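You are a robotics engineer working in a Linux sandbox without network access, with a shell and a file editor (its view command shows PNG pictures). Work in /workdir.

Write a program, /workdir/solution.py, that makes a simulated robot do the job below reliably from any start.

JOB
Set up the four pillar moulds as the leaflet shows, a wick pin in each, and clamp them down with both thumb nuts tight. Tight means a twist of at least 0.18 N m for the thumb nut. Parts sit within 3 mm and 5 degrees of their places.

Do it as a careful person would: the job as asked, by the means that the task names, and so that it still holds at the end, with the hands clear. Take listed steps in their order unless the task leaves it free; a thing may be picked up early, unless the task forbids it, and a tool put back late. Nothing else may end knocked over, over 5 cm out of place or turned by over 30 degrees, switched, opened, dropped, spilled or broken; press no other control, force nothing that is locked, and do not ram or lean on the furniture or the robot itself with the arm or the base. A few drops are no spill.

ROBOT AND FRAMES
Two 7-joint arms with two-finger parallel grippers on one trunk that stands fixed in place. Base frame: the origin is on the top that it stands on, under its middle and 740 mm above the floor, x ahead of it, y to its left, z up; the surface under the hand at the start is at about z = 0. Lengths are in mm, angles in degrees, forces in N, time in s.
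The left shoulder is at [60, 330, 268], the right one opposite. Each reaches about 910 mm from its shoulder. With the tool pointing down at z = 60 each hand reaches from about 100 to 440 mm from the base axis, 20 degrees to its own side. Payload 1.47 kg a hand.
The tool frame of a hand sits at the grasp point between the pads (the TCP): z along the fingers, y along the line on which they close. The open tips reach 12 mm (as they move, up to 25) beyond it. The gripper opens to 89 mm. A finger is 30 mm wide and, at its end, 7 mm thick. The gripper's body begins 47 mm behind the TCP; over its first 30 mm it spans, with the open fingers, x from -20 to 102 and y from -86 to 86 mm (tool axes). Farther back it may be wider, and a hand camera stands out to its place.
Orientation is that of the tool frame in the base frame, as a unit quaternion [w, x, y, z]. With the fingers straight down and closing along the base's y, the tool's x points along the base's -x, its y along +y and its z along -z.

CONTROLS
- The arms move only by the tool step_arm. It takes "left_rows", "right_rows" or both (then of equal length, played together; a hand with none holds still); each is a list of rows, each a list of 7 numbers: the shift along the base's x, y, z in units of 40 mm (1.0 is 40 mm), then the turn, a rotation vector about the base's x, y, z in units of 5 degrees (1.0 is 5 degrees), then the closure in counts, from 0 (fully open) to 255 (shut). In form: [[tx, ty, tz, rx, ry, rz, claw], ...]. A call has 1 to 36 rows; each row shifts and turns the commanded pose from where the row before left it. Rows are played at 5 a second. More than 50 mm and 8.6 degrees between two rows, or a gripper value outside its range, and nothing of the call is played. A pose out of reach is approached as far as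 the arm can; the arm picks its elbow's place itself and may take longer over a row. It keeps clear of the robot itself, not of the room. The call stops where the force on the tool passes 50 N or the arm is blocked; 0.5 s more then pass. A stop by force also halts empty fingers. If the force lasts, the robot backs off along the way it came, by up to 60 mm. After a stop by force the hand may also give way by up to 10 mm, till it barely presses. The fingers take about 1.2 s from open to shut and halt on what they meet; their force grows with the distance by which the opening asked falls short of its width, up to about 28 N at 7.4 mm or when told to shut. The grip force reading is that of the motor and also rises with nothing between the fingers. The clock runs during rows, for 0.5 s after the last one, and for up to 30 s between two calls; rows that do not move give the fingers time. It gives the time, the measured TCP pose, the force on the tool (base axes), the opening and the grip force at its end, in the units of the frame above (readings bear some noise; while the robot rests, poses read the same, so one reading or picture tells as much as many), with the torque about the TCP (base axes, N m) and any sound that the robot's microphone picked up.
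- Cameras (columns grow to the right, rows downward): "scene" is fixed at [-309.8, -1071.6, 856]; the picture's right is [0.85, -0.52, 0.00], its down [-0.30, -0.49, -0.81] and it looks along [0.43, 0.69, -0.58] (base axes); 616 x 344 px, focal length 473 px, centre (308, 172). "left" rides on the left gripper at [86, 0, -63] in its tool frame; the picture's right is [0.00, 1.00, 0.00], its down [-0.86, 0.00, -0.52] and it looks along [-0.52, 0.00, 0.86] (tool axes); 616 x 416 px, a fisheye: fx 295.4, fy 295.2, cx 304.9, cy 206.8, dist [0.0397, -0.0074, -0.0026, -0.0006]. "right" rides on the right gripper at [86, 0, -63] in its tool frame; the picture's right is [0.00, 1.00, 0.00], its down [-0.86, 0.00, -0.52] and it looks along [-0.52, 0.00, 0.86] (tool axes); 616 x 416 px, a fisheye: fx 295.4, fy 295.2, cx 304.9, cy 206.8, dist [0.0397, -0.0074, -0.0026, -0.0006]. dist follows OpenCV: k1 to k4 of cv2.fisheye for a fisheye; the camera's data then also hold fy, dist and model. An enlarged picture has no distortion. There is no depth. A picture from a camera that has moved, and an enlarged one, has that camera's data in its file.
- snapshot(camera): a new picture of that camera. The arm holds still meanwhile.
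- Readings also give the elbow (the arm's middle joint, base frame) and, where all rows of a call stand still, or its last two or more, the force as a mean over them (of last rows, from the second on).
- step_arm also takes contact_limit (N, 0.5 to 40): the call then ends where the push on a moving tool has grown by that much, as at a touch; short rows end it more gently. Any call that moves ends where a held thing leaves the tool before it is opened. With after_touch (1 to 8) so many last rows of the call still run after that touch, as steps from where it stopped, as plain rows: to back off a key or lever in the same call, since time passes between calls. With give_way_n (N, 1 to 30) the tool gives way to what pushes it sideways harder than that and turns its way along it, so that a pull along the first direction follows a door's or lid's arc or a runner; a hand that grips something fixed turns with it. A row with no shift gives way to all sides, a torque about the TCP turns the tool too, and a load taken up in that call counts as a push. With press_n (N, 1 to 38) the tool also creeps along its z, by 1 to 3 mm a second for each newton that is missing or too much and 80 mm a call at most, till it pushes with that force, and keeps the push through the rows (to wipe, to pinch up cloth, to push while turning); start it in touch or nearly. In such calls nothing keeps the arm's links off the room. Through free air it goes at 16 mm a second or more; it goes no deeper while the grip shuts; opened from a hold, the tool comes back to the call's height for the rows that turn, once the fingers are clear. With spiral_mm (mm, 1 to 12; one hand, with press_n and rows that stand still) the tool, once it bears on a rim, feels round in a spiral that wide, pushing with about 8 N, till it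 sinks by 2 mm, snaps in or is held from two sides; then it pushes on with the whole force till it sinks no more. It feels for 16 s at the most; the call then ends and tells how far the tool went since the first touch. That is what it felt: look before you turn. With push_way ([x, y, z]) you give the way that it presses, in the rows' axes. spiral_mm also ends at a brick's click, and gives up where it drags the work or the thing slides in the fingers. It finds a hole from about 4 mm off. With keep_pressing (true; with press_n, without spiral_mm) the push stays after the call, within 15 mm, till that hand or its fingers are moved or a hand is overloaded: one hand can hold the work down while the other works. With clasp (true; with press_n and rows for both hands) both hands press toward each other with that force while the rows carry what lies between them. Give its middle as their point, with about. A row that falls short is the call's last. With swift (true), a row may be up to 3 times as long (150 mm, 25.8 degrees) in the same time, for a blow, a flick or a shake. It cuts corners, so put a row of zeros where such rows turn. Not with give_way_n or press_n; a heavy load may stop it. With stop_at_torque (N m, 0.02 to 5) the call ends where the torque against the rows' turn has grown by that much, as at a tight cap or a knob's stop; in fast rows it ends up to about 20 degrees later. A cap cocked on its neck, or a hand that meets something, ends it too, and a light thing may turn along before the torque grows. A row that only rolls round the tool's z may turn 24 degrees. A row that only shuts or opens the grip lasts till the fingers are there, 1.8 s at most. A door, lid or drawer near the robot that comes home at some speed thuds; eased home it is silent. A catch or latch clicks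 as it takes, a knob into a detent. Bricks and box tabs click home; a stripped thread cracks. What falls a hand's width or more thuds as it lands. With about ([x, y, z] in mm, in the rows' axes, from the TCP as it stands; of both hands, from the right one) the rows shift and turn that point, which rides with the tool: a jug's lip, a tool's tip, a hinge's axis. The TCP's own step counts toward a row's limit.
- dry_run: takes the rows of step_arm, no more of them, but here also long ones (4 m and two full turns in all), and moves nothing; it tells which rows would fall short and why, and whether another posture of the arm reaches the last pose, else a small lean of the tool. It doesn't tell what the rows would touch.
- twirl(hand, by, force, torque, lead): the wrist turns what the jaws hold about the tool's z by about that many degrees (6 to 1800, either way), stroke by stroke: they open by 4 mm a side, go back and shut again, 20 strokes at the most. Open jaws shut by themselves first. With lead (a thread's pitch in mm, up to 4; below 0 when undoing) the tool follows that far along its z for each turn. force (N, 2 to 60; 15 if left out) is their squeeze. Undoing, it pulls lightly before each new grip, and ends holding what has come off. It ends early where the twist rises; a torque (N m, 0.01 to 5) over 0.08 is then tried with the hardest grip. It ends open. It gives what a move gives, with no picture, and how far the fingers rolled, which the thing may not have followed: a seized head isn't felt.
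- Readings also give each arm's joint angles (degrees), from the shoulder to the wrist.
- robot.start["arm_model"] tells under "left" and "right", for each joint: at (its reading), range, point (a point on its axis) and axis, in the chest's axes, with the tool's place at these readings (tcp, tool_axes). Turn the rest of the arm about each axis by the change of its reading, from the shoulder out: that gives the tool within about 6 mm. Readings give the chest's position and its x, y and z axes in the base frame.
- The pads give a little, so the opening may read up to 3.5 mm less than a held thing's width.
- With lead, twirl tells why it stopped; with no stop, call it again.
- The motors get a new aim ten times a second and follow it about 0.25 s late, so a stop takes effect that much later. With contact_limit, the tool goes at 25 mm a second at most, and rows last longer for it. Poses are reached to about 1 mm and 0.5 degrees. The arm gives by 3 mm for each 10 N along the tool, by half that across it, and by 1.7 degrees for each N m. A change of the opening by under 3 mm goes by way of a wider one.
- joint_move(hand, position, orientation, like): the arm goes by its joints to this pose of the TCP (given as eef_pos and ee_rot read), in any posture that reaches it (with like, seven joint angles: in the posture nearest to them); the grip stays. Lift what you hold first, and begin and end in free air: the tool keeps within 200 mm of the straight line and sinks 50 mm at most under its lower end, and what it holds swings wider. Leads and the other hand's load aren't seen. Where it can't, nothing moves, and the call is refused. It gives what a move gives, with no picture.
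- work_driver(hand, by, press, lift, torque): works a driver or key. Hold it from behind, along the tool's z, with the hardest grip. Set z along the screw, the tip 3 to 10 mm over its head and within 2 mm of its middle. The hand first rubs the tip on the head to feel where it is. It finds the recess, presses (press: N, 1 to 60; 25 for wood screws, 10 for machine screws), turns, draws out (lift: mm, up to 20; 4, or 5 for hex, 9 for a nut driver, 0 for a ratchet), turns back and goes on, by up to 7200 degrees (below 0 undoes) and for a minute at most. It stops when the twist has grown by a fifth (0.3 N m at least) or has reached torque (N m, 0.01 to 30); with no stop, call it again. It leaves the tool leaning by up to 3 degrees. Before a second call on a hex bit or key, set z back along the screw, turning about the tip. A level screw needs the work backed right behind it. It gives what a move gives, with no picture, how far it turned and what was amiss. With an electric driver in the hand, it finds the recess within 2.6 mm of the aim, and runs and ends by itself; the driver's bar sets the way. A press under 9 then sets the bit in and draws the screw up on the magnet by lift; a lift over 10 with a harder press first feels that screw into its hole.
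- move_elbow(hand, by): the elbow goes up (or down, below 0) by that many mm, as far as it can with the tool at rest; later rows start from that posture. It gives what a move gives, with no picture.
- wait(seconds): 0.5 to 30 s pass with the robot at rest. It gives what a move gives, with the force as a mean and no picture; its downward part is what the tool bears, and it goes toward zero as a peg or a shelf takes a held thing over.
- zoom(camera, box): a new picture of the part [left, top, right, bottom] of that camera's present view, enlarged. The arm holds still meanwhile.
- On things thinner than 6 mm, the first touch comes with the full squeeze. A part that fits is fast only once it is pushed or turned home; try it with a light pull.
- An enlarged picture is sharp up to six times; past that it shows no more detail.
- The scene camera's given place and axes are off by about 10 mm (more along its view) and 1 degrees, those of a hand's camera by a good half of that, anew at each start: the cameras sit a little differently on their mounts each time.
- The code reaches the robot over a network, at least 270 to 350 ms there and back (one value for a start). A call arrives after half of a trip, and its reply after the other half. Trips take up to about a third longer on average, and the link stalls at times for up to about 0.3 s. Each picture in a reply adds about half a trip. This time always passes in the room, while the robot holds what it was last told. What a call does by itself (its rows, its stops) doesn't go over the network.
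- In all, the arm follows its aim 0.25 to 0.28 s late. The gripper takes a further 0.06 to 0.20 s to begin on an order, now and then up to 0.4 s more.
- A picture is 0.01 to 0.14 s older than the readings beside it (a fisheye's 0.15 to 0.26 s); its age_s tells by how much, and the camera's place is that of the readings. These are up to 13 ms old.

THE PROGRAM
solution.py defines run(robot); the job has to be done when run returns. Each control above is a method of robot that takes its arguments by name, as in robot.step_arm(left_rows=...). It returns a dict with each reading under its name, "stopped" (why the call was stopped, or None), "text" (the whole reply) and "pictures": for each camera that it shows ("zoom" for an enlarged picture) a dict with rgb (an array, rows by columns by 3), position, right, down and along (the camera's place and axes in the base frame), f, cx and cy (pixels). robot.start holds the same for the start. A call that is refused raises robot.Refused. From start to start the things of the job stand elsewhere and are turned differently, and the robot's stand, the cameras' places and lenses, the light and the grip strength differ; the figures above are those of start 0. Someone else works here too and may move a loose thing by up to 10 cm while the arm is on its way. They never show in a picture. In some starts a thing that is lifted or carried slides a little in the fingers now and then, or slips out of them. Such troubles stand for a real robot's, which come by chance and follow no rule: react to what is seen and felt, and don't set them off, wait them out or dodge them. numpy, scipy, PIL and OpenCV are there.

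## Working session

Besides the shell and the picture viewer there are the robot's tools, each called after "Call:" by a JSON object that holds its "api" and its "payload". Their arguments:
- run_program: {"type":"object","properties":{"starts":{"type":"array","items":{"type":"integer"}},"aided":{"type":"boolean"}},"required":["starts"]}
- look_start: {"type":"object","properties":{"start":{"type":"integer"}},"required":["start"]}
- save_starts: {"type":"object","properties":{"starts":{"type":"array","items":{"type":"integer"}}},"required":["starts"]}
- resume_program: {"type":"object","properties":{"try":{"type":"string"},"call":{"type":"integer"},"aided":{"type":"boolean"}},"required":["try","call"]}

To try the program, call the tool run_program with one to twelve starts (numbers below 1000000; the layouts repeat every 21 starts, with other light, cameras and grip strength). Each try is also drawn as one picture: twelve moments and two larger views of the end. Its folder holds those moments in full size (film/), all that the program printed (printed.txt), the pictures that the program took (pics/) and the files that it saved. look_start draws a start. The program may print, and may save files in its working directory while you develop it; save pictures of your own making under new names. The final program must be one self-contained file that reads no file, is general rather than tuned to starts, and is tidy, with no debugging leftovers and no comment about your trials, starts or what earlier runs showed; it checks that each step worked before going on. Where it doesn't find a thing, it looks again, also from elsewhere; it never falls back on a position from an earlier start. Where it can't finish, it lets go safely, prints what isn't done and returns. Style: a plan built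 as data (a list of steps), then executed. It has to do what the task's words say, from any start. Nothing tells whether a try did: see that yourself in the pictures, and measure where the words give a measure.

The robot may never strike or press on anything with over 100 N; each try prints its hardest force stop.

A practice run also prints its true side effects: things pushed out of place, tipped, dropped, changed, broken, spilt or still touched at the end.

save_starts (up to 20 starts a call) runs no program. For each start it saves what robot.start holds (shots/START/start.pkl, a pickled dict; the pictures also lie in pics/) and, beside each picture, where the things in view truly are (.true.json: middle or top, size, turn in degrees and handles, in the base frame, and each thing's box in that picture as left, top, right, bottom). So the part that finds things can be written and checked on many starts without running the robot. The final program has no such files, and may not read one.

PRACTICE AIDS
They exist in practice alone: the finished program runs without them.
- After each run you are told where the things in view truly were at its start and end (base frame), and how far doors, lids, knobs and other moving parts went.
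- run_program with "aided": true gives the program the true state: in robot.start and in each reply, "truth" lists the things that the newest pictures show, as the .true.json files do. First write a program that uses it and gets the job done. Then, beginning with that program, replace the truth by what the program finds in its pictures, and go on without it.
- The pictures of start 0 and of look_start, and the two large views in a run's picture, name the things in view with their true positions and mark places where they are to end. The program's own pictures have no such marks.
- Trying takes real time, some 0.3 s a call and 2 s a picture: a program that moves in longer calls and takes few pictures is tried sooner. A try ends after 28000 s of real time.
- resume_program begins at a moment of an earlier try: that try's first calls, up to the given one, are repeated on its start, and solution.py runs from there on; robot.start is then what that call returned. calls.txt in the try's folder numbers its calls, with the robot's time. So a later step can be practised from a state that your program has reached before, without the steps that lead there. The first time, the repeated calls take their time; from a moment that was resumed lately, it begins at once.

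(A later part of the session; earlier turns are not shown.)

Call:
{"api": "run_program", "payload": {"starts": [91,106,119,123,125,105,111,118,110,114,121,124]}}

```text
start 91: the program ran to its end; ended at 1881 s after 836 calls; force stops 0; side effects: none; picture: runs/029_start91/film.png
truly, at the start (base frame, mm): mould base plate middle [368.0, 119.0, 70.0], turned -88.0 degrees; red mould foot middle [202.0, 80.0, 10.0], turned -48.0 degrees; wick pin middle [420.0, -157.0, 50.0], turned -78.0 degrees; widest mould tube middle [507.0, 343.0, 45.0], turned 57.0 degrees; red centring cap middle [357.0, -309.0, 7.0], turned -47.0 degrees; yellow mould foot middle [235.0, 215.0, 10.0], turned 154.0 degrees; wick pin middle [462.0, -221.0, 50.0], turned -78.0 degrees; wide mould tube middle [237.0, 320.0, 45.0], turned -6.0 degrees; yellow centring cap middle [638.0, -212.0, 7.0], turned -45.0 degrees; green mould foot middle [630.0, 360.0, 10.0], turned 2.0 degrees; wick pin middle [470.0, -150.0, 50.0], turned -54.0 degrees; slim mould tube middle [384.0, 366.0, 45.0], turned -119.0 degrees; green centring cap middle [262.0, -192.0, 7.0], turned -101.0 degrees; blue mould foot middle [310.0, 459.0, 10.0], turned -98.0 degrees; wick pin middle [443.0, -260.0, 50.0], turned -88.0 degrees; slimmest mould tube middle [173.0, -36.0, 45.0], turned -114.0 degrees
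truly, at the end (base frame, mm): mould base plate middle [366.0, 118.0, 70.0], turned -87.0 degrees; red mould foot middle [361.0, 219.0, 20.0], turned -42.0 degrees; widest mould tube middle [361.0, 219.0, 65.0], turned 30.0 degrees; red centring cap middle [360.0, 218.0, 110.0], turned -3.0 degrees; yellow mould foot middle [365.0, 144.0, 20.0], turned 137.0 degrees; wide mould tube middle [364.0, 143.0, 65.0], turned -53.0 degrees; yellow centring cap middle [363.0, 144.0, 109.0], turned 8.0 degrees; green mould foot middle [368.0, 77.0, 20.0], turned -49.0 degrees; slim mould tube middle [367.0, 77.0, 65.0], turned -166.0 degrees; green centring cap middle [367.0, 78.0, 109.0], turned -77.0 degrees; blue mould foot middle [372.0, 15.0, 20.0], turned 175.0 degrees; slimmest mould tube middle [372.0, 16.0, 65.0], turned -91.0 degrees; blue centring cap middle [372.0, 16.0, 109.0], turned 154.0 degrees; clamp bar middle [367.0, 118.0, 123.0], turned -87.0 degrees; thumb nut middle [374.0, -31.0, 138.0], turned 38.0 degrees; grooved post middle [149.0, -544.0, 84.0], turned -90.0 degrees
set in the foot of the red mould: the red foot is not on its seat
set in the foot of the green mould: the green foot is not where it was
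The moulds are set up and clamped.

start 106: the program ran to its end; ended at 1588 s after 740 calls; force stops 0; side effects: none; picture: runs/029_start106/film.png
truly, at the start (base frame, mm): mould base plate middle [394.0, 106.0, 70.0], turned -96.0 degrees; red mould foot middle [454.0, 351.0, 10.0], turned 176.0 degrees; wick pin middle [389.0, -92.0, 50.0], turned -90.0 degrees; widest mould tube middle [526.0, 352.0, 45.0], turned -85.0 degrees; red centring cap middle [292.0, -189.0, 7.0], turned -53.0 degrees; yellow mould foot middle [213.0, 351.0, 10.0], turned -87.0 degrees; wick pin middle [424.0, -184.0, 50.0], turned -59.0 degrees; wide mould tube middle [426.0, 457.0, 45.0], turned -36.0 degrees; yellow centring cap middle [276.0, 113.0, 7.0], turned -71.0 degrees; green mould foot middle [366.0, 348.0, 10.0], turned -36.0 degrees; wick pin middle [503.0, -122.0, 50.0], turned -119.0 degrees; slim mould tube middle [70.0, 227.0, 45.0], turned 177.0 degrees; green centring cap middle [262.0, 16.0, 7.0], turned -146.0 degrees; blue mould foot middle [351.0, 453.0, 10.0], turned -27.0 degrees; wick pin middle [511.0, -178.0, 50.0], turned -61.0 degrees; slimmest mould tube middle [236.0, 184.0, 45.0], turned 78.0 degrees
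truly, at the end (base frame, mm): mould base plate middle [392.0, 106.0, 70.0], turned -96.0 degrees; red mould foot middle [401.0, 206.0, 20.0], turned -99.0 degrees; widest mould tube middle [401.0, 205.0, 65.0], turned -110.0 degrees; red centring cap middle [401.0, 206.0, 109.0], turned -18.0 degrees; yellow mould foot middle [395.0, 132.0, 20.0], turned 176.0 degrees; wide mould tube middle [395.0, 132.0, 65.0], turned -82.0 degrees; yellow centring cap middle [395.0, 131.0, 109.0], turned -48.0 degrees; green mould foot middle [387.0, 65.0, 20.0], turned -71.0 degrees; slim mould tube middle [387.0, 65.0, 65.0], turned -159.0 degrees; blue mould foot middle [382.0, 3.0, 20.0], turned -110.0 degrees; slimmest mould tube middle [383.0, 3.0, 65.0], turned 72.0 degrees; blue centring cap middle [384.0, 2.0, 109.0], turned 70.0 degrees; clamp bar middle [392.0, 107.0, 123.0], turned -96.0 degrees; thumb nut middle [407.0, 256.0, 139.0], turned -154.0 degrees; thumb nut middle [377.0, -43.0, 138.0], turned 110.0 degrees; grooved post middle [149.0, -544.0, 84.0], turned -90.0 degrees
The moulds are set up and clamped.

start 119: the program ran to its end; ended at 1494 s after 665 calls; force stops 0; side effects: none; picture: runs/029_start119/film.png
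truly, at the start (base frame, mm): mould base plate middle [328.0, 174.0, 70.0], turned -88.0 degrees; red mould foot middle [517.0, 527.0, 10.0], turned -176.0 degrees; wick pin middle [277.0, -105.0, 50.0], turned -68.0 degrees; widest mould tube middle [283.0, 457.0, 45.0], turned -125.0 degrees; red centring cap middle [388.0, -301.0, 7.0], turned 126.0 degrees; yellow mould foot middle [84.0, 191.0, 10.0], turned 7.0 degrees; wick pin middle [407.0, -113.0, 50.0], turned -62.0 degrees; wide mould tube middle [208.0, 289.0, 45.0], turned -166.0 degrees; yellow centring cap middle [199.0, 171.0, 7.0], turned -173.0 degrees; green mould foot middle [304.0, 568.0, 10.0], turned 96.0 degrees; wick pin middle [442.0, -30.0, 50.0], turned -58.0 degrees; slim mould tube middle [140.0, 456.0, 45.0], turned 124.0 degrees; green centring cap middle [503.0, -236.0, 7.0], turned 76.0 degrees; blue mould foot middle [186.0, 519.0, 10.0], turned 9.0 degrees; wick pin middle [414.0, -181.0, 50.0], turned -98.0 degrees; slimmest mould tube middle [123.0, 96.0, 45.0], turned -4.0 degrees
truly, at the end (base frame, mm): mould base plate middle [327.0, 175.0, 70.0], turned -87.0 degrees; red mould foot middle [322.0, 275.0, 20.0], turned 146.0 degrees; widest mould tube middle [322.0, 276.0, 65.0], turned -172.0 degrees; red centring cap middle [323.0, 276.0, 109.0], turned 179.0 degrees; yellow mould foot middle [326.0, 200.0, 20.0], turned 9.0 degrees; wide mould tube middle [327.0, 200.0, 65.0], turned 177.0 degrees; yellow centring cap middle [326.0, 200.0, 109.0], turned 180.0 degrees; green mould foot middle [329.0, 132.0, 20.0], turned 89.0 degrees; slim mould tube middle [329.0, 132.0, 65.0], turned 7.0 degrees; green centring cap middle [329.0, 131.0, 109.0], turned 139.0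 degrees; blue mould foot middle [332.0, 71.0, 20.0], turned -28.0 degrees; slimmest mould tube middle [332.0, 72.0, 65.0], turned 19.0 degrees; blue centring cap middle [332.0, 72.0, 109.0], turned 167.0 degrees; clamp bar middle [328.0, 175.0, 123.0], turned -87.0 degrees; thumb nut middle [320.0, 325.0, 139.0], turned 63.0 degrees; thumb nut middle [334.0, 25.0, 138.0], turned 94.0 degrees
The moulds are set up and clamped.

start 123: the program ran to its end; ended at 1639 s after 692 calls; force stops 0; side effects: none; picture: runs/029_start123/film.png
truly, at the start (base frame, mm): mould base plate middle [387.0, 89.0, 70.0], turned -87.0 degrees; red mould foot middle [270.0, 241.0, 10.0], turned -93.0 degrees; wick pin middle [370.0, -148.0, 50.0], turned -118.0 degrees; widest mould tube middle [402.0, 334.0, 45.0], turned 49.0 degrees; red centring cap middle [250.0, -121.0, 7.0], turned 115.0 degrees; yellow mould foot middle [162.0, 267.0, 10.0], turned -58.0 degrees; wick pin middle [422.0, -236.0, 50.0], turned -77.0 degrees; wide mould tube middle [533.0, 462.0, 45.0], turned -135.0 degrees; yellow centring cap middle [286.0, 26.0, 7.0], turned -105.0 degrees; green mould foot middle [277.0, 159.0, 10.0], turned 54.0 degrees; wick pin middle [455.0, -165.0, 50.0], turned -78.0 degrees; slim mould tube middle [497.0, 389.0, 45.0], turned 12.0 degrees; green centring cap middle [642.0, -217.0, 7.0], turned -164.0 degrees; blue mould foot middle [255.0, 515.0, 10.0], turned 6.0 degrees; wick pin middle [483.0, -89.0, 50.0], turned -70.0 degrees; slimmest mould tube middle [95.0, 125.0, 45.0], turned -15.0 degrees
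truly, at the end (base frame, mm): mould base plate middle [386.0, 90.0, 70.0], turned -87.0 degrees; red mould foot middle [382.0, 189.0, 20.0], turned -91.0 degrees; widest mould tube middle [383.0, 189.0, 65.0], turned 23.0 degrees; red centring cap middle [383.0, 189.0, 109.0], turned 158.0 degrees; yellow mould foot middle [385.0, 116.0, 20.0], turned -115.0 degrees; wide mould tube middle [386.0, 116.0, 65.0], turned -173.0 degrees; yellow centring cap middle [386.0, 115.0, 109.0], turned -82.0 degrees; green mould foot middle [389.0, 48.0, 20.0], turned 47.0 degrees; slim mould tube middle [388.0, 47.0, 65.0], turned -46.0 degrees; green centring cap middle [388.0, 47.0, 109.0], turned -111.0 degrees; blue mould foot middle [392.0, -14.0, 20.0], turned -81.0 degrees; slimmest mould tube middle [392.0, -13.0, 65.0], turned 28.0 degrees; blue centring cap middle [392.0, -14.0, 109.0], turned -10.0 degrees; clamp bar middle [386.0, 90.0, 123.0], turned -87.0 degrees; thumb nut middle [394.0, -60.0, 138.0], turned -165.0 degrees; thumb nut middle [379.0, 239.0, 139.0], turned -72.0 degrees
The moulds are set up and clamped.

start 125: the program ran to its end; ended at 1625 s after 753 calls; force stops 0; side effects: none; picture: runs/029_start125/film.png
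truly, at the start (base frame, mm): mould base plate middle [379.0, -83.0, 70.0], turned -93.0 degrees; wick pin middle [430.0, -304.0, 50.0], turned -68.0 degrees; widest mould tube middle [468.0, 156.0, 45.0], turned -112.0 degrees; red centring cap middle [239.0, -423.0, 7.0], turned 52.0 degrees; yellow mould foot middle [379.0, 232.0, 10.0], turned -67.0 degrees; wick pin middle [366.0, -418.0, 50.0], turned -72.0 degrees; wide mould tube middle [577.0, 174.0, 45.0], turned 18.0 degrees; yellow centring cap middle [401.0, -520.0, 7.0], turned 136.0 degrees; green mould foot middle [142.0, 123.0, 10.0], turned -8.0 degrees; wick pin middle [494.0, -318.0, 50.0], turned -59.0 degrees; slim mould tube middle [575.0, 272.0, 45.0], turned 46.0 degrees; green centring cap middle [180.0, -142.0, 7.0], turned -137.0 degrees; blue mould foot middle [226.0, 286.0, 10.0], turned 133.0 degrees; wick pin middle [454.0, -404.0, 50.0], turned -64.0 degrees; slimmest mould tube middle [309.0, 124.0, 45.0], turned -99.0 degrees; blue centring cap middle [211.0, -231.0, 7.0], turned 75.0 degrees
truly, at the end (base frame, mm): mould base plate middle [378.0, -83.0, 70.0], turned -93.0 degrees; red mould foot middle [385.0, 16.0, 20.0], turned 64.0 degrees; widest mould tube middle [385.0, 15.0, 65.0], turned -117.0 degrees; red centring cap middle [384.0, 14.0, 109.0], turned 129.0 degrees; yellow mould foot middle [381.0, -57.0, 20.0], turned -118.0 degrees; wick pin middle [385.0, 15.0, 65.0], turned -16.0 degrees; wide mould tube middle [381.0, -57.0, 65.0], turned -14.0 degrees; yellow centring cap middle [381.0, -56.0, 109.0], turned -156.0 degrees; green mould foot middle [376.0, -125.0, 20.0], turned 8.0 degrees; slim mould tube middle [376.0, -125.0, 65.0], turned 1.0 degrees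; green centring cap middle [376.0, -125.0, 109.0], turned -170.0 degrees; blue mould foot middle [373.0, -187.0, 20.0], turned -119.0 degrees; slimmest mould tube middle [373.0, -188.0, 65.0], turned -112.0 degrees; blue centring cap middle [373.0, -187.0, 109.0], turned 102.0 degrees; clamp bar middle [379.0, -84.0, 123.0], turned -93.0 degrees; thumb nut middle [370.0, -233.0, 138.0], turned 6.0 degrees
set in the foot of the yellow mould: the left arm did not get through (stopped in row 17 (left hand): the held thing left the tool; the commanded pose is now the measured one)
The moulds are set up and clamped.

start 105: the program ran to its end; ended at 1610 s after 685 calls; force stops 0; side effects: none; picture: runs/029_start105/film.png
truly, at the start (base frame, mm): mould base plate middle [339.0, -93.0, 70.0], turned -94.0 degrees; red mould foot middle [330.0, 151.0, 10.0], turned 29.0 degrees; wick pin middle [387.0, -320.0, 50.0], turned -115.0 degrees; widest mould tube middle [207.0, -9.0, 45.0], turned -134.0 degrees; red centring cap middle [270.0, -345.0, 7.0], turned -76.0 degrees; yellow mould foot middle [81.0, 74.0, 10.0], turned -163.0 degrees; wick pin middle [324.0, -435.0, 50.0], turned -62.0 degrees; wide mould tube middle [617.0, 164.0, 45.0], turned 18.0 degrees; yellow centring cap middle [108.0, -14.0, 7.0], turned 128.0 degrees; green mould foot middle [39.0, -122.0, 10.0], turned -9.0 degrees; wick pin middle [357.0, -393.0, 50.0], turned -94.0 degrees; slim mould tube middle [302.0, 283.0, 45.0], turned 84.0 degrees; green centring cap middle [489.0, -492.0, 7.0], turned -104.0 degrees; blue mould foot middle [87.0, 190.0, 10.0], turned -133.0 degrees; wick pin middle [433.0, -428.0, 50.0], turned -112.0 degrees; slimmest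 mould tube middle [500.0, 80.0, 45.0], turned 27.0 degrees
truly, at the end (base frame, mm): mould base plate middle [339.0, -93.0, 70.0], turned -93.0 degrees; red centring cap middle [344.0, 6.0, 109.0], turned -19.0 degrees; wide mould tube middle [340.0, -67.0, 65.0], turned 74.0 degrees; yellow centring cap middle [340.0, -68.0, 109.0], turned 44.0 degrees; green mould foot middle [336.0, -135.0, 20.0], turned -72.0 degrees; slim mould tube middle [336.0, -135.0, 65.0], turned 41.0 degrees; green centring cap middle [336.0, -136.0, 109.0], turned -48.0 degrees; blue mould foot middle [333.0, -196.0, 20.0], turned 47.0 degrees; slimmest mould tube middle [333.0, -196.0, 65.0], turned -6.0 degrees; blue centring cap middle [332.0, -195.0, 109.0], turned 180.0 degrees; clamp bar middle [339.0, -92.0, 123.0], turned -94.0 degrees; thumb nut middle [348.0, 57.0, 138.0], turned -36.0 degrees; thumb nut middle [330.0, -243.0, 138.0], turned -102.0 degrees; grooved post middle [99.0, -794.0, 84.0], turned -90.0 degrees; yellow glass pane middle [259.0, -799.0, 69.0], turned 0.0 degrees; small red candle middle [219.0, 510.0, 47.0], turned -90.0 degrees
The moulds are set up and clamped.

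start 111: the program ran to its end; ended at 1627 s after 700 calls; force stops 0; side effects: none; picture: runs/029_start111/film.png
truly, at the start (base frame, mm): mould base plate middle [389.0, 192.0, 70.0], turned -95.0 degrees; red mould foot middle [247.0, 152.0, 10.0], turned 6.0 degrees; wick pin middle [388.0, -112.0, 50.0], turned -64.0 degrees; widest mould tube middle [537.0, 394.0, 45.0], turned -65.0 degrees; red centring cap middle [420.0, -259.0, 7.0], turned -60.0 degrees; yellow mould foot middle [326.0, 544.0, 10.0], turned -114.0 degrees; wick pin middle [335.0, -41.0, 50.0], turned -126.0 degrees; wide mould tube middle [661.0, 446.0, 45.0], turned -28.0 degrees; yellow centring cap middle [119.0, 4.0, 7.0], turned -163.0 degrees; green mould foot middle [499.0, 500.0, 10.0], turned 172.0 degrees; wick pin middle [455.0, -136.0, 50.0], turned -122.0 degrees; slim mould tube middle [415.0, 421.0, 45.0], turned 58.0 degrees; green centring cap middle [247.0, -242.0, 7.0], turned 144.0 degrees; blue mould foot middle [248.0, 330.0, 10.0], turned 85.0 degrees; wick pin middle [495.0, -189.0, 50.0], turned -98.0 degrees; slimmest mould tube middle [325.0, 457.0, 45.0], turned -112.0 degrees
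truly, at the end (base frame, mm): mould base plate middle [387.0, 192.0, 70.0], turned -95.0 degrees; yellow mould foot middle [390.0, 218.0, 20.0], turned -177.0 degrees; wide mould tube middle [390.0, 218.0, 65.0], turned -73.0 degrees; yellow centring cap middle [391.0, 218.0, 109.0], turned -78.0 degrees; green mould foot middle [383.0, 151.0, 20.0], turned 138.0 degrees; slim mould tube middle [383.0, 151.0, 65.0], turned 4.0 degrees; green centring cap middle [384.0, 151.0, 109.0], turned 179.0 degrees; blue mould foot middle [379.0, 88.0, 20.0], turned 102.0 degrees; slimmest mould tube middle [379.0, 89.0, 65.0], turned -177.0 degrees; blue centring cap middle [380.0, 88.0, 109.0], turned 53.0 degrees; clamp bar middle [387.0, 191.0, 123.0], turned -95.0 degrees; thumb nut middle [375.0, 43.0, 138.0], turned 85.0 degrees; small red candle middle [269.0, 660.0, 47.0], turned -90.0 degrees; grooved post middle [149.0, -494.0, 84.0], turned -90.0 degrees; candle block middle [269.0, 735.0, 13.0], turned -90.0 degrees; yellow glass pane middle [309.0, -499.0, 69.0], turned 0.0 degrees
set in the foot of the yellow mould: the yellow foot is not where it was
The moulds are set up and clamped.

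start 118: the program ran to its end; ended at 1612 s after 708 calls; force stops 0; side effects: none; picture: runs/029_start118/film.png
truly, at the start (base frame, mm): mould base plate middle [327.0, 131.0, 70.0], turned 85.0 degrees; red mould foot middle [283.0, 544.0, 10.0], turned -147.0 degrees; wick pin middle [339.0, -99.0, 50.0], turned -60.0 degrees; widest mould tube middle [314.0, 364.0, 45.0], turned -51.0 degrees; red centring cap middle [291.0, -271.0, 7.0], turned 48.0 degrees; yellow mould foot middle [597.0, 423.0, 10.0], turned 18.0 degrees; wick pin middle [272.0, -94.0, 50.0], turned -63.0 degrees; wide mould tube middle [573.0, 510.0, 45.0], turned 123.0 degrees; yellow centring cap middle [165.0, 85.0, 7.0], turned -158.0 degrees; green mould foot middle [191.0, 168.0, 10.0], turned -117.0 degrees; wick pin middle [349.0, -152.0, 50.0], turned -100.0 degrees; slim mould tube middle [405.0, 440.0, 45.0], turned -110.0 degrees; green centring cap middle [454.0, -149.0, 7.0], turned 96.0 degrees; blue mould foot middle [203.0, 363.0, 10.0], turned -39.0 degrees; wick pin middle [434.0, -63.0, 50.0], turned -99.0 degrees; slimmest mould tube middle [243.0, 437.0, 45.0], turned 11.0 degrees
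truly, at the end (base frame, mm): mould base plate middle [326.0, 132.0, 70.0], turned 85.0 degrees; red mould foot middle [318.0, 33.0, 20.0], turned 118.0 degrees; widest mould tube middle [317.0, 32.0, 65.0], turned -96.0 degrees; red centring cap middle [317.0, 31.0, 109.0], turned 83.0 degrees; yellow mould foot middle [323.0, 106.0, 20.0], turned 179.0 degrees; wide mould tube middle [322.0, 106.0, 65.0], turned 57.0 degrees; yellow centring cap middle [322.0, 106.0, 109.0], turned -143.0 degrees; green mould foot middle [329.0, 174.0, 20.0], turned -132.0 degrees; slim mould tube middle [328.0, 174.0, 65.0], turned -154.0 degrees; green centring cap middle [329.0, 174.0, 109.0], turned 111.0 degrees; blue mould foot middle [334.0, 236.0, 20.0], turned -82.0 degrees; slimmest mould tube middle [333.0, 236.0, 65.0], turned -33.0 degrees; blue centring cap middle [333.0, 236.0, 109.0], turned 20.0 degrees; clamp bar middle [325.0, 133.0, 123.0], turned -95.0 degrees; thumb nut middle [313.0, -17.0, 139.0], turned 100.0 degrees; thumb nut middle [338.0, 282.0, 138.0], turned 54.0 degrees
set in the foot of the yellow mould: the yellow foot is not where it was
The moulds are set up and clamped.

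start 110: the program ran to its end; ended at 1572 s after 742 calls; force stops 0; side effects: none; picture: runs/029_start110/film.png
truly, at the start (base frame, mm): mould base plate middle [341.0, 174.0, 70.0], turned -89.0 degrees; red mould foot middle [306.0, 388.0, 10.0], turned -82.0 degrees; wick pin middle [380.0, -49.0, 50.0], turned -83.0 degrees; widest mould tube middle [216.0, 356.0, 45.0], turned -129.0 degrees; red centring cap middle [63.0, -91.0, 7.0], turned 160.0 degrees; yellow mould foot middle [133.0, 437.0, 10.0], turned 167.0 degrees; wick pin middle [357.0, -184.0, 50.0], turned -112.0 degrees; wide mould tube middle [389.0, 433.0, 45.0], turned -121.0 degrees; yellow centring cap middle [522.0, -193.0, 7.0], turned -77.0 degrees; green mould foot middle [182.0, 232.0, 10.0], turned -76.0 degrees; wick pin middle [425.0, -91.0, 50.0], turned -58.0 degrees; slim mould tube middle [469.0, 461.0, 45.0], turned -127.0 degrees; green centring cap middle [167.0, 65.0, 7.0], turned -68.0 degrees; blue mould foot middle [309.0, 479.0, 10.0], turned -160.0 degrees; wick pin middle [413.0, -144.0, 50.0], turned -67.0 degrees; slimmest mould tube middle [228.0, 147.0, 45.0], turned 106.0 degrees
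truly, at the end (base frame, mm): mould base plate middle [341.0, 174.0, 70.0], turned -89.0 degrees; red mould foot middle [339.0, 275.0, 20.0], turned -102.0 degrees; widest mould tube middle [339.0, 275.0, 65.0], turned 173.0 degrees; red centring cap middle [339.0, 274.0, 109.0], turned -101.0 degrees; yellow mould foot middle [340.0, 200.0, 20.0], turned 39.0 degrees; wide mould tube middle [339.0, 200.0, 65.0], turned -159.0 degrees; yellow centring cap middle [340.0, 199.0, 109.0], turned -26.0 degrees; green mould foot middle [341.0, 132.0, 20.0], turned -116.0 degrees; slim mould tube middle [341.0, 132.0, 65.0], turned 173.0 degrees; green centring cap middle [341.0, 133.0, 109.0], turned -88.0 degrees; slimmest mould tube middle [341.0, 70.0, 65.0], turned 117.0 degrees; blue centring cap middle [341.0, 71.0, 109.0], turned -164.0 degrees; clamp bar middle [341.0, 175.0, 123.0], turned -89.0 degrees; thumb nut middle [342.0, 24.0, 138.0], turned -30.0 degrees; thumb nut middle [339.0, 324.0, 139.0], turned -2.0 degrees; small red candle middle [219.0, 710.0, 47.0], turned -90.0 degrees
The moulds are set up and clamped.

start 114: the program ran to its end; ended at 1644 s after 744 calls; force stops 0; side effects: none; picture: runs/029_start114/film.png
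truly, at the start (base frame, mm): mould base plate middle [326.0, 89.0, 70.0], turned -96.0 degrees; red mould foot middle [212.0, 136.0, 10.0], turned -93.0 degrees; wick pin middle [364.0, -147.0, 50.0], turned -89.0 degrees; widest mould tube middle [531.0, 342.0, 45.0], turned 157.0 degrees; red centring cap middle [101.0, -133.0, 7.0], turned -39.0 degrees; yellow mould foot middle [331.0, 351.0, 10.0], turned 108.0 degrees; wick pin middle [406.0, -171.0, 50.0], turned -88.0 degrees; wide mould tube middle [390.0, 435.0, 45.0], turned 78.0 degrees; yellow centring cap middle [210.0, 55.0, 7.0], turned 98.0 degrees; green mould foot middle [112.0, 512.0, 10.0], turned -95.0 degrees; wick pin middle [451.0, -112.0, 50.0], turned -73.0 degrees; slim mould tube middle [245.0, 431.0, 45.0], turned -103.0 degrees; green centring cap middle [100.0, -227.0, 7.0], turned -23.0 degrees; blue mould foot middle [148.0, 280.0, 10.0], turned -96.0 degrees; wick pin middle [530.0, -207.0, 50.0], turned -98.0 degrees; slimmest mould tube middle [365.0, 510.0, 45.0], turned -103.0 degrees
truly, at the end (base frame, mm): mould base plate middle [325.0, 90.0, 70.0], turned -95.0 degrees; red mould foot middle [334.0, 189.0, 20.0], turned -108.0 degrees; widest mould tube middle [333.0, 189.0, 65.0], turned 131.0 degrees; red centring cap middle [334.0, 189.0, 109.0], turned -53.0 degrees; yellow mould foot middle [327.0, 116.0, 20.0], turned 65.0 degrees; wide mould tube middle [327.0, 117.0, 65.0], turned 12.0 degrees; yellow centring cap middle [327.0, 117.0, 109.0], turned 83.0 degrees; green mould foot middle [322.0, 48.0, 20.0], turned 119.0 degrees; slim mould tube middle [322.0, 48.0, 65.0], turned 172.0 degrees; green centring cap middle [323.0, 48.0, 109.0], turned -38.0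 degrees; blue mould foot middle [315.0, -14.0, 20.0], turned 96.0 degrees; slimmest mould tube middle [314.0, -14.0, 65.0], turned 123.0 degrees; blue centring cap middle [315.0, -14.0, 109.0], turned -62.0 degrees; clamp bar middle [325.0, 90.0, 123.0], turned -96.0 degrees; thumb nut middle [339.0, 239.0, 138.0], turned -168.0 degrees; thumb nut middle [311.0, -59.0, 138.0], turned -12.0 degrees
set in the foot of the blue mould: the left arm did not get through (None)
The moulds are set up and clamped.

start 121: the program ran to its end; ended at 1613 s after 696 calls; force stops 0; side effects: none; picture: runs/029_start121/film.png
truly, at the start (base frame, mm): mould base plate middle [376.0, 129.0, 70.0], turned -90.0 degrees; red mould foot middle [380.0, 362.0, 10.0], turned 7.0 degrees; wick pin middle [456.0, -137.0, 50.0], turned -82.0 degrees; widest mould tube middle [645.0, 366.0, 45.0], turned -49.0 degrees; red centring cap middle [280.0, -134.0, 7.0], turned -62.0 degrees; yellow mould foot middle [282.0, 515.0, 10.0], turned -12.0 degrees; wick pin middle [441.0, -228.0, 50.0], turned -83.0 degrees; wide mould tube middle [185.0, 363.0, 45.0], turned -59.0 degrees; yellow centring cap middle [659.0, -188.0, 7.0], turned -166.0 degrees; green mould foot middle [139.0, 51.0, 10.0], turned -38.0 degrees; wick pin middle [497.0, -100.0, 50.0], turned -98.0 degrees; slim mould tube middle [295.0, 407.0, 45.0], turned -15.0 degrees; green centring cap middle [277.0, -15.0, 7.0], turned -76.0 degrees; blue mould foot middle [247.0, 173.0, 10.0], turned -90.0 degrees; wick pin middle [514.0, -210.0, 50.0], turned -67.0 degrees; slimmest mould tube middle [252.0, 288.0, 45.0], turned -34.0 degrees
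truly, at the end (base frame, mm): mould base plate middle [376.0, 129.0, 70.0], turned -90.0 degrees; red mould foot middle [377.0, 228.0, 20.0], turned -13.0 degrees; widest mould tube middle [378.0, 229.0, 65.0], turned -78.0 degrees; red centring cap middle [377.0, 229.0, 109.0], turned -14.0 degrees; yellow mould foot middle [376.0, 155.0, 20.0], turned 8.0 degrees; wide mould tube middle [376.0, 155.0, 65.0], turned -130.0 degrees; yellow centring cap middle [375.0, 156.0, 109.0], turned -126.0 degrees; green mould foot middle [376.0, 87.0, 20.0], turned 2.0 degrees; slim mould tube middle [377.0, 88.0, 65.0], turned -86.0 degrees; green centring cap middle [377.0, 87.0, 109.0], turned -126.0 degrees; blue mould foot middle [375.0, 25.0, 20.0], turned -51.0 degrees; slimmest mould tube middle [375.0, 25.0, 65.0], turned -65.0 degrees; blue centring cap middle [375.0, 24.0, 109.0], turned -27.0 degrees; clamp bar middle [376.0, 129.0, 123.0], turned 89.0 degrees; thumb nut middle [377.0, 279.0, 139.0], turned -107.0 degrees; thumb nut middle [375.0, -21.0, 138.0], turned 71.0 degrees
The moulds are set up and clamped.

start 124: the program ran to its end; ended at 1749 s after 822 calls; force stops 0; side effects: none; picture: runs/029_start124/film.png
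truly, at the start (base frame, mm): mould base plate middle [332.0, 47.0, 70.0], turned -102.0 degrees; red mould foot middle [384.0, 313.0, 10.0], turned 178.0 degrees; wick pin middle [413.0, -225.0, 50.0], turned -88.0 degrees; widest mould tube middle [594.0, 312.0, 45.0], turned 86.0 degrees; red centring cap middle [334.0, -302.0, 7.0], turned -43.0 degrees; yellow mould foot middle [488.0, 380.0, 10.0], turned -162.0 degrees; wick pin middle [345.0, -219.0, 50.0], turned -104.0 degrees; wide mould tube middle [255.0, 346.0, 45.0], turned 73.0 degrees; yellow centring cap middle [528.0, -340.0, 7.0], turned -20.0 degrees; green mould foot middle [164.0, 132.0, 10.0], turned -122.0 degrees; wick pin middle [495.0, -244.0, 50.0], turned -98.0 degrees; slim mould tube middle [480.0, 285.0, 45.0], turned -64.0 degrees; green centring cap middle [238.0, -261.0, 7.0], turned -99.0 degrees; blue mould foot middle [135.0, 246.0, 10.0], turned -19.0 degrees; wick pin middle [438.0, -346.0, 50.0], turned -90.0 degrees; slimmest mould tube middle [453.0, 218.0, 45.0], turned 35.0 degrees
truly, at the end (base frame, mm): mould base plate middle [331.0, 47.0, 70.0], turned -102.0 degrees; red mould foot middle [352.0, 145.0, 20.0], turned 165.0 degrees; widest mould tube middle [353.0, 145.0, 65.0], turned 64.0 degrees; red centring cap middle [353.0, 144.0, 109.0], turned -16.0 degrees; yellow mould foot middle [337.0, 73.0, 20.0], turned 155.0 degrees; wide mould tube middle [337.0, 74.0, 65.0], turned 22.0 degrees; yellow centring cap middle [337.0, 73.0, 109.0], turned 48.0 degrees; green mould foot middle [322.0, 6.0, 20.0], turned -111.0 degrees; slim mould tube middle [321.0, 6.0, 65.0], turned -106.0 degrees; green centring cap middle [321.0, 5.0, 109.0], turned -81.0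 degrees; blue mould foot middle [310.0, -54.0, 20.0], turned 61.0 degrees; slimmest mould tube middle [311.0, -54.0, 65.0], turned 3.0 degrees; blue centring cap middle [311.0, -54.0, 109.0], turned 11.0 degrees; clamp bar middle [332.0, 48.0, 123.0], turned -102.0 degrees; thumb nut middle [300.0, -100.0, 138.0], turned -34.0 degrees; thumb nut middle [362.0, 194.0, 138.0], turned 160.0 degrees
screw on the nut at the blue end: the left arm did not get through (None)
The moulds are set up and clamped.
```

```bash
cd /workdir; rm -f runs/029_*/pics/*; for s in 91 114 124 125 111 118; do echo "=== $s"; grep -n -B7 -A7 "^TROUBLE" runs/029_start$s/log.txt | grep -v "station\|likely" | cut -c1-230; done
```

```text
=== 91
57-seat [-0.2 -0.3  0. ] 0.95 22 [028]
58-ready [ 0.09 -0.33 -0.25] [ 0.   -0.16 -0.26] 
59-touch [0.09 0.47 3.55] [ 0.2 -0.4 -0.2] 
60-press 2.06 [-2.  -6.   6.6] 
61-check [0.78 1.12 2.47] 5.24 0.75 [029]
62-check [0.99 1.39 2.96] 5.67 0.81 [030]
63-check [0.94 1.11 2.6 ] 5.29 0.82 [031]
64:TROUBLE the red foot is not on its seat 
65-STEP set in the foot of the red mould call 127 t=270
66-== red foot right 12.35 0.0 -130.0 10.0 284.2 [ 22.  39.  50.  96. -40.  53.  36.] 
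67-see red foot [0.5  0.83 0.  ] 0.84 [032]
68-see red foot [0.24 0.64 0.  ] 0.63 [033]
69-grip 57.8 27.3 [ 0.63 -0.77  0.51] [0.2 0.3 0.9] 
70-hold [-2.18 -0.26  0.21] [-0.   -0.46  0.  ] 0.91 0.91 [034]
71-down [-0.18 -0.94  1.01] 0.86 [-0.7  1.2  0.9] 
--
92-ready [-0.48 -1.04  0.04] [ 0.   -0.16 -0.05] 
93-touch [ 0.72 -0.14  0.64] [ 0.3 -0.2 -0.4] 
94-check [-0.29 -0.57 -0.  ] 1.13 0.78 [044]
95-STEP set in the foot of the green mould call 213 t=435
96-== green foot left 5.83 0.0 -130.0 0.0 456.8 [-29.  28.  31. 100. -17.  57.  58.] 
97-see green foot [-0.12  0.12  0.  ] 0.99 [045]
98-see green foot [5.82 0.83 0.  ] 0.05 [046]
99:TROUBLE the green foot is not where it was 
104-plate [367.27 118.86   0.  ] -87.91 0.86 0.86 403 0.46 
105-again ['green foot'] 
=== 114
81-check [ 0.03 -0.28 -0.64] 0.92 0.83 [039]
82-STEP set in the foot of the blue mould call 168 t=338
83-== blue foot left 32.31 0.0 -210.0 30.0 345.4 [ 13. -46.  17. 167.   8.  88. -11.] 
84-see blue foot [0.27 0.42 0.  ] 0.93 [040]
85-see blue foot [ 1.26 -0.97  0.  ] 0.69 [041]
86-grip 39.3 25.0 [-0.42 -0.71  0.89] [-0.3 -1.   1.2] 
87-short [199.69 206.32  90.83] [ 324.14 -236.76  101.42] [ 16.1 -17.7  29.5 157.5   5.   68.  -10.9] 2] right_elbow: [59.4, -303.8, 565.4] left joints allow a turn about the tool's z of: [170.0, -220.0] chest position: [0.0, -0.1
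88:TROUBLE the left arm did not get through (None) 
89-hold [-1.18 -0.4   1.02] [ 0.   -0.38  0.  ] 0.91 0.91 [042]
90-down [ 0.81 -0.54  0.77] 0.76 [ 0.1  0.  -0.3] 
91-STEP set in the foot of the blue mould call 199 t=388
92-== blue foot right 22.87 0.0 50.0 20.0 409.0 [  38.   56.   56.   74.  -61.   59. -130.] 
93-see blue foot [ 0.34 -0.58  0.  ] 0.99 [043]
94-see blue foot [0.22 0.32 0.  ] 0.65 [044]
95-grip 39.5 25.6 [-1.12  0.3   0.08] [ 0.5 -0.3  0.3] 
=== 124
342-dry 24 left hand would fall short: row 19 (row 19: the arm would meet the robot's body; short by 20.0 mm and 0.0 degrees; another posture of the arm reaches the last pose) 
343-dry 22 left hand would fall short: row 17 (row 17: the arm would meet the robot's body; short by 20.0 mm and 0.0 degrees; another posture of the arm reaches the last pose) 
344-== nut left 50.82 0.0 10.0 0.0 1366.2 [  19.  -66.   12.  176.   12.   70. -151.] 
345-see nut [-0.29 -0.92  0.  ] 1.0 [123]
346-see nut [0.23 0.21 0.  ] 0.94 [124]
347-grip 27.8 28.0 [ 0.65 -0.91 -0.61] [ 0.3 -1.2  0.1] 
348-short [ 245.38 -126.08  172.57] [301.63 -99.08 199.67] [ 175.3  -48.3  -90.   113.6  -51.1   74.4 -105.4] .3] right_elbow: [54.7, -303.7, 565.4] left joints allow a turn about the tool's z of: [70.0, -280.0] chest position: [0
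349:TROUBLE the left arm did not get through (None) 
350-hold [-0.14 -0.49  0.05] [-0.   -0.45 -0.  ] 0.85 0.85 [125]
351-down [-0.17  0.05 -0.18] -0.18 [0.7 0.1 0.2] 
352-elbow 126.71 8.44 [-25.4 -19.4 -35.1 107.8 -11.3  88.4  11.3] None 
353-STEP screw on the nut at the blue end call 737 t=1414
354-elbow 115.63 6.39 [ 42.6 -41.4  19.1 165.5  15.4  55.3  48.4] None 
355-== nut left 3.89 0.0 -180.0 0.0 1424.7 [ 43. -41.  19. 166.  15.  55.  48.] 
356-see nut [-0.01  0.16  0.  ] 0.99 [126]
=== 125
65-STEP set in the foot of the yellow mould call 127 t=263
66-== yellow foot left 2.41 0.0 -80.0 0.0 272.5 [  6. -19.  11. 152.   5.  47. 114.] 
67-see yellow foot [-0.58  1.47  0.  ] 0.96 [030]
68-see yellow foot [0.02 0.31 0.  ] 0.91 [031]
69-grip 50.4 20.5 [-0.23 -0.67 -0.04] [-0.5 -0.3 -0.2] 
70-stopped stopped in row 17 (left hand): the held thing left the tool; the commanded pose is now the measured one None 
71-short [238.13  74.62  81.99] [380.73 -59.66 125.99] [ 31.5 -16.3  25.3 159.7  11.7  36.  108.1] tion: [-0.0, -0.3, 267.9] chest axes: [[1.0, -0.0002, 0.0], [0.0002, 1.0, 0.0], [0.0, 0.0, 1.0]] stopped in row 17 (left hand): the
72:TROUBLE the left arm did not get through (stopped in row 17 (left hand): the held thing left the tool; the commanded pose is now the measured one) 
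77-plate [378.48 -84.6    0.  ] -93.4 0.96 0.96 403 1.11 
78-again ['yellow foot'] 
=== 111
61-ready [-0.12  0.56  0.83] [-0.34  0.09  0.  ] 
62-touch [-0.22 -0.04  0.03] [-0.3 -0.6  0.3] 
63-check [ 0.37 -0.06 -0.08] 0.57 0.94 [029]
64-STEP set in the foot of the yellow mould call 118 t=258
65-== yellow foot left 13.36 0.0 50.0 0.0 289.8 [ -22.  -17.  -17.  151.   -7.   45. -163.] 
66-see yellow foot [-0.01  0.46  0.  ] 0.94 [030]
67-see yellow foot [ 5.34 -1.14  0.  ] 0.04 [031]
68:TROUBLE the yellow foot is not where it was 
73-plate [387.45 190.27   0.  ] -95.16 0.99 0.99 148 1.85 
74-again ['yellow foot'] 
=== 118
61-touch [ 0.34 -0.   -0.14] [ 0.2  0.  -0.3] 
62-check [-0.14  0.25  0.54] 0.12 0.9 [029]
63-STEP set in the foot of the yellow mould call 117 t=255
64-park ('left', array([ -7. ,  -7.3,  58.4, 152.8,  18.5,  21.5, -20.2])) 
65-== yellow foot left 10.81 0.0 -110.0 10.0 271.4 [-32.  26.  22.  99.  -1.  63.  59.] 
66-see yellow foot [-0.77  2.92  0.  ] 0.86 [030]
67-see yellow foot [-0.16  3.59  0.  ] 0.0 [031]
68:TROUBLE the yellow foot is not where it was 
73-plate [326.96 131.27   0.  ] 84.77 0.96 0.96 296 0.78 
74-again ['yellow foot'] 
```

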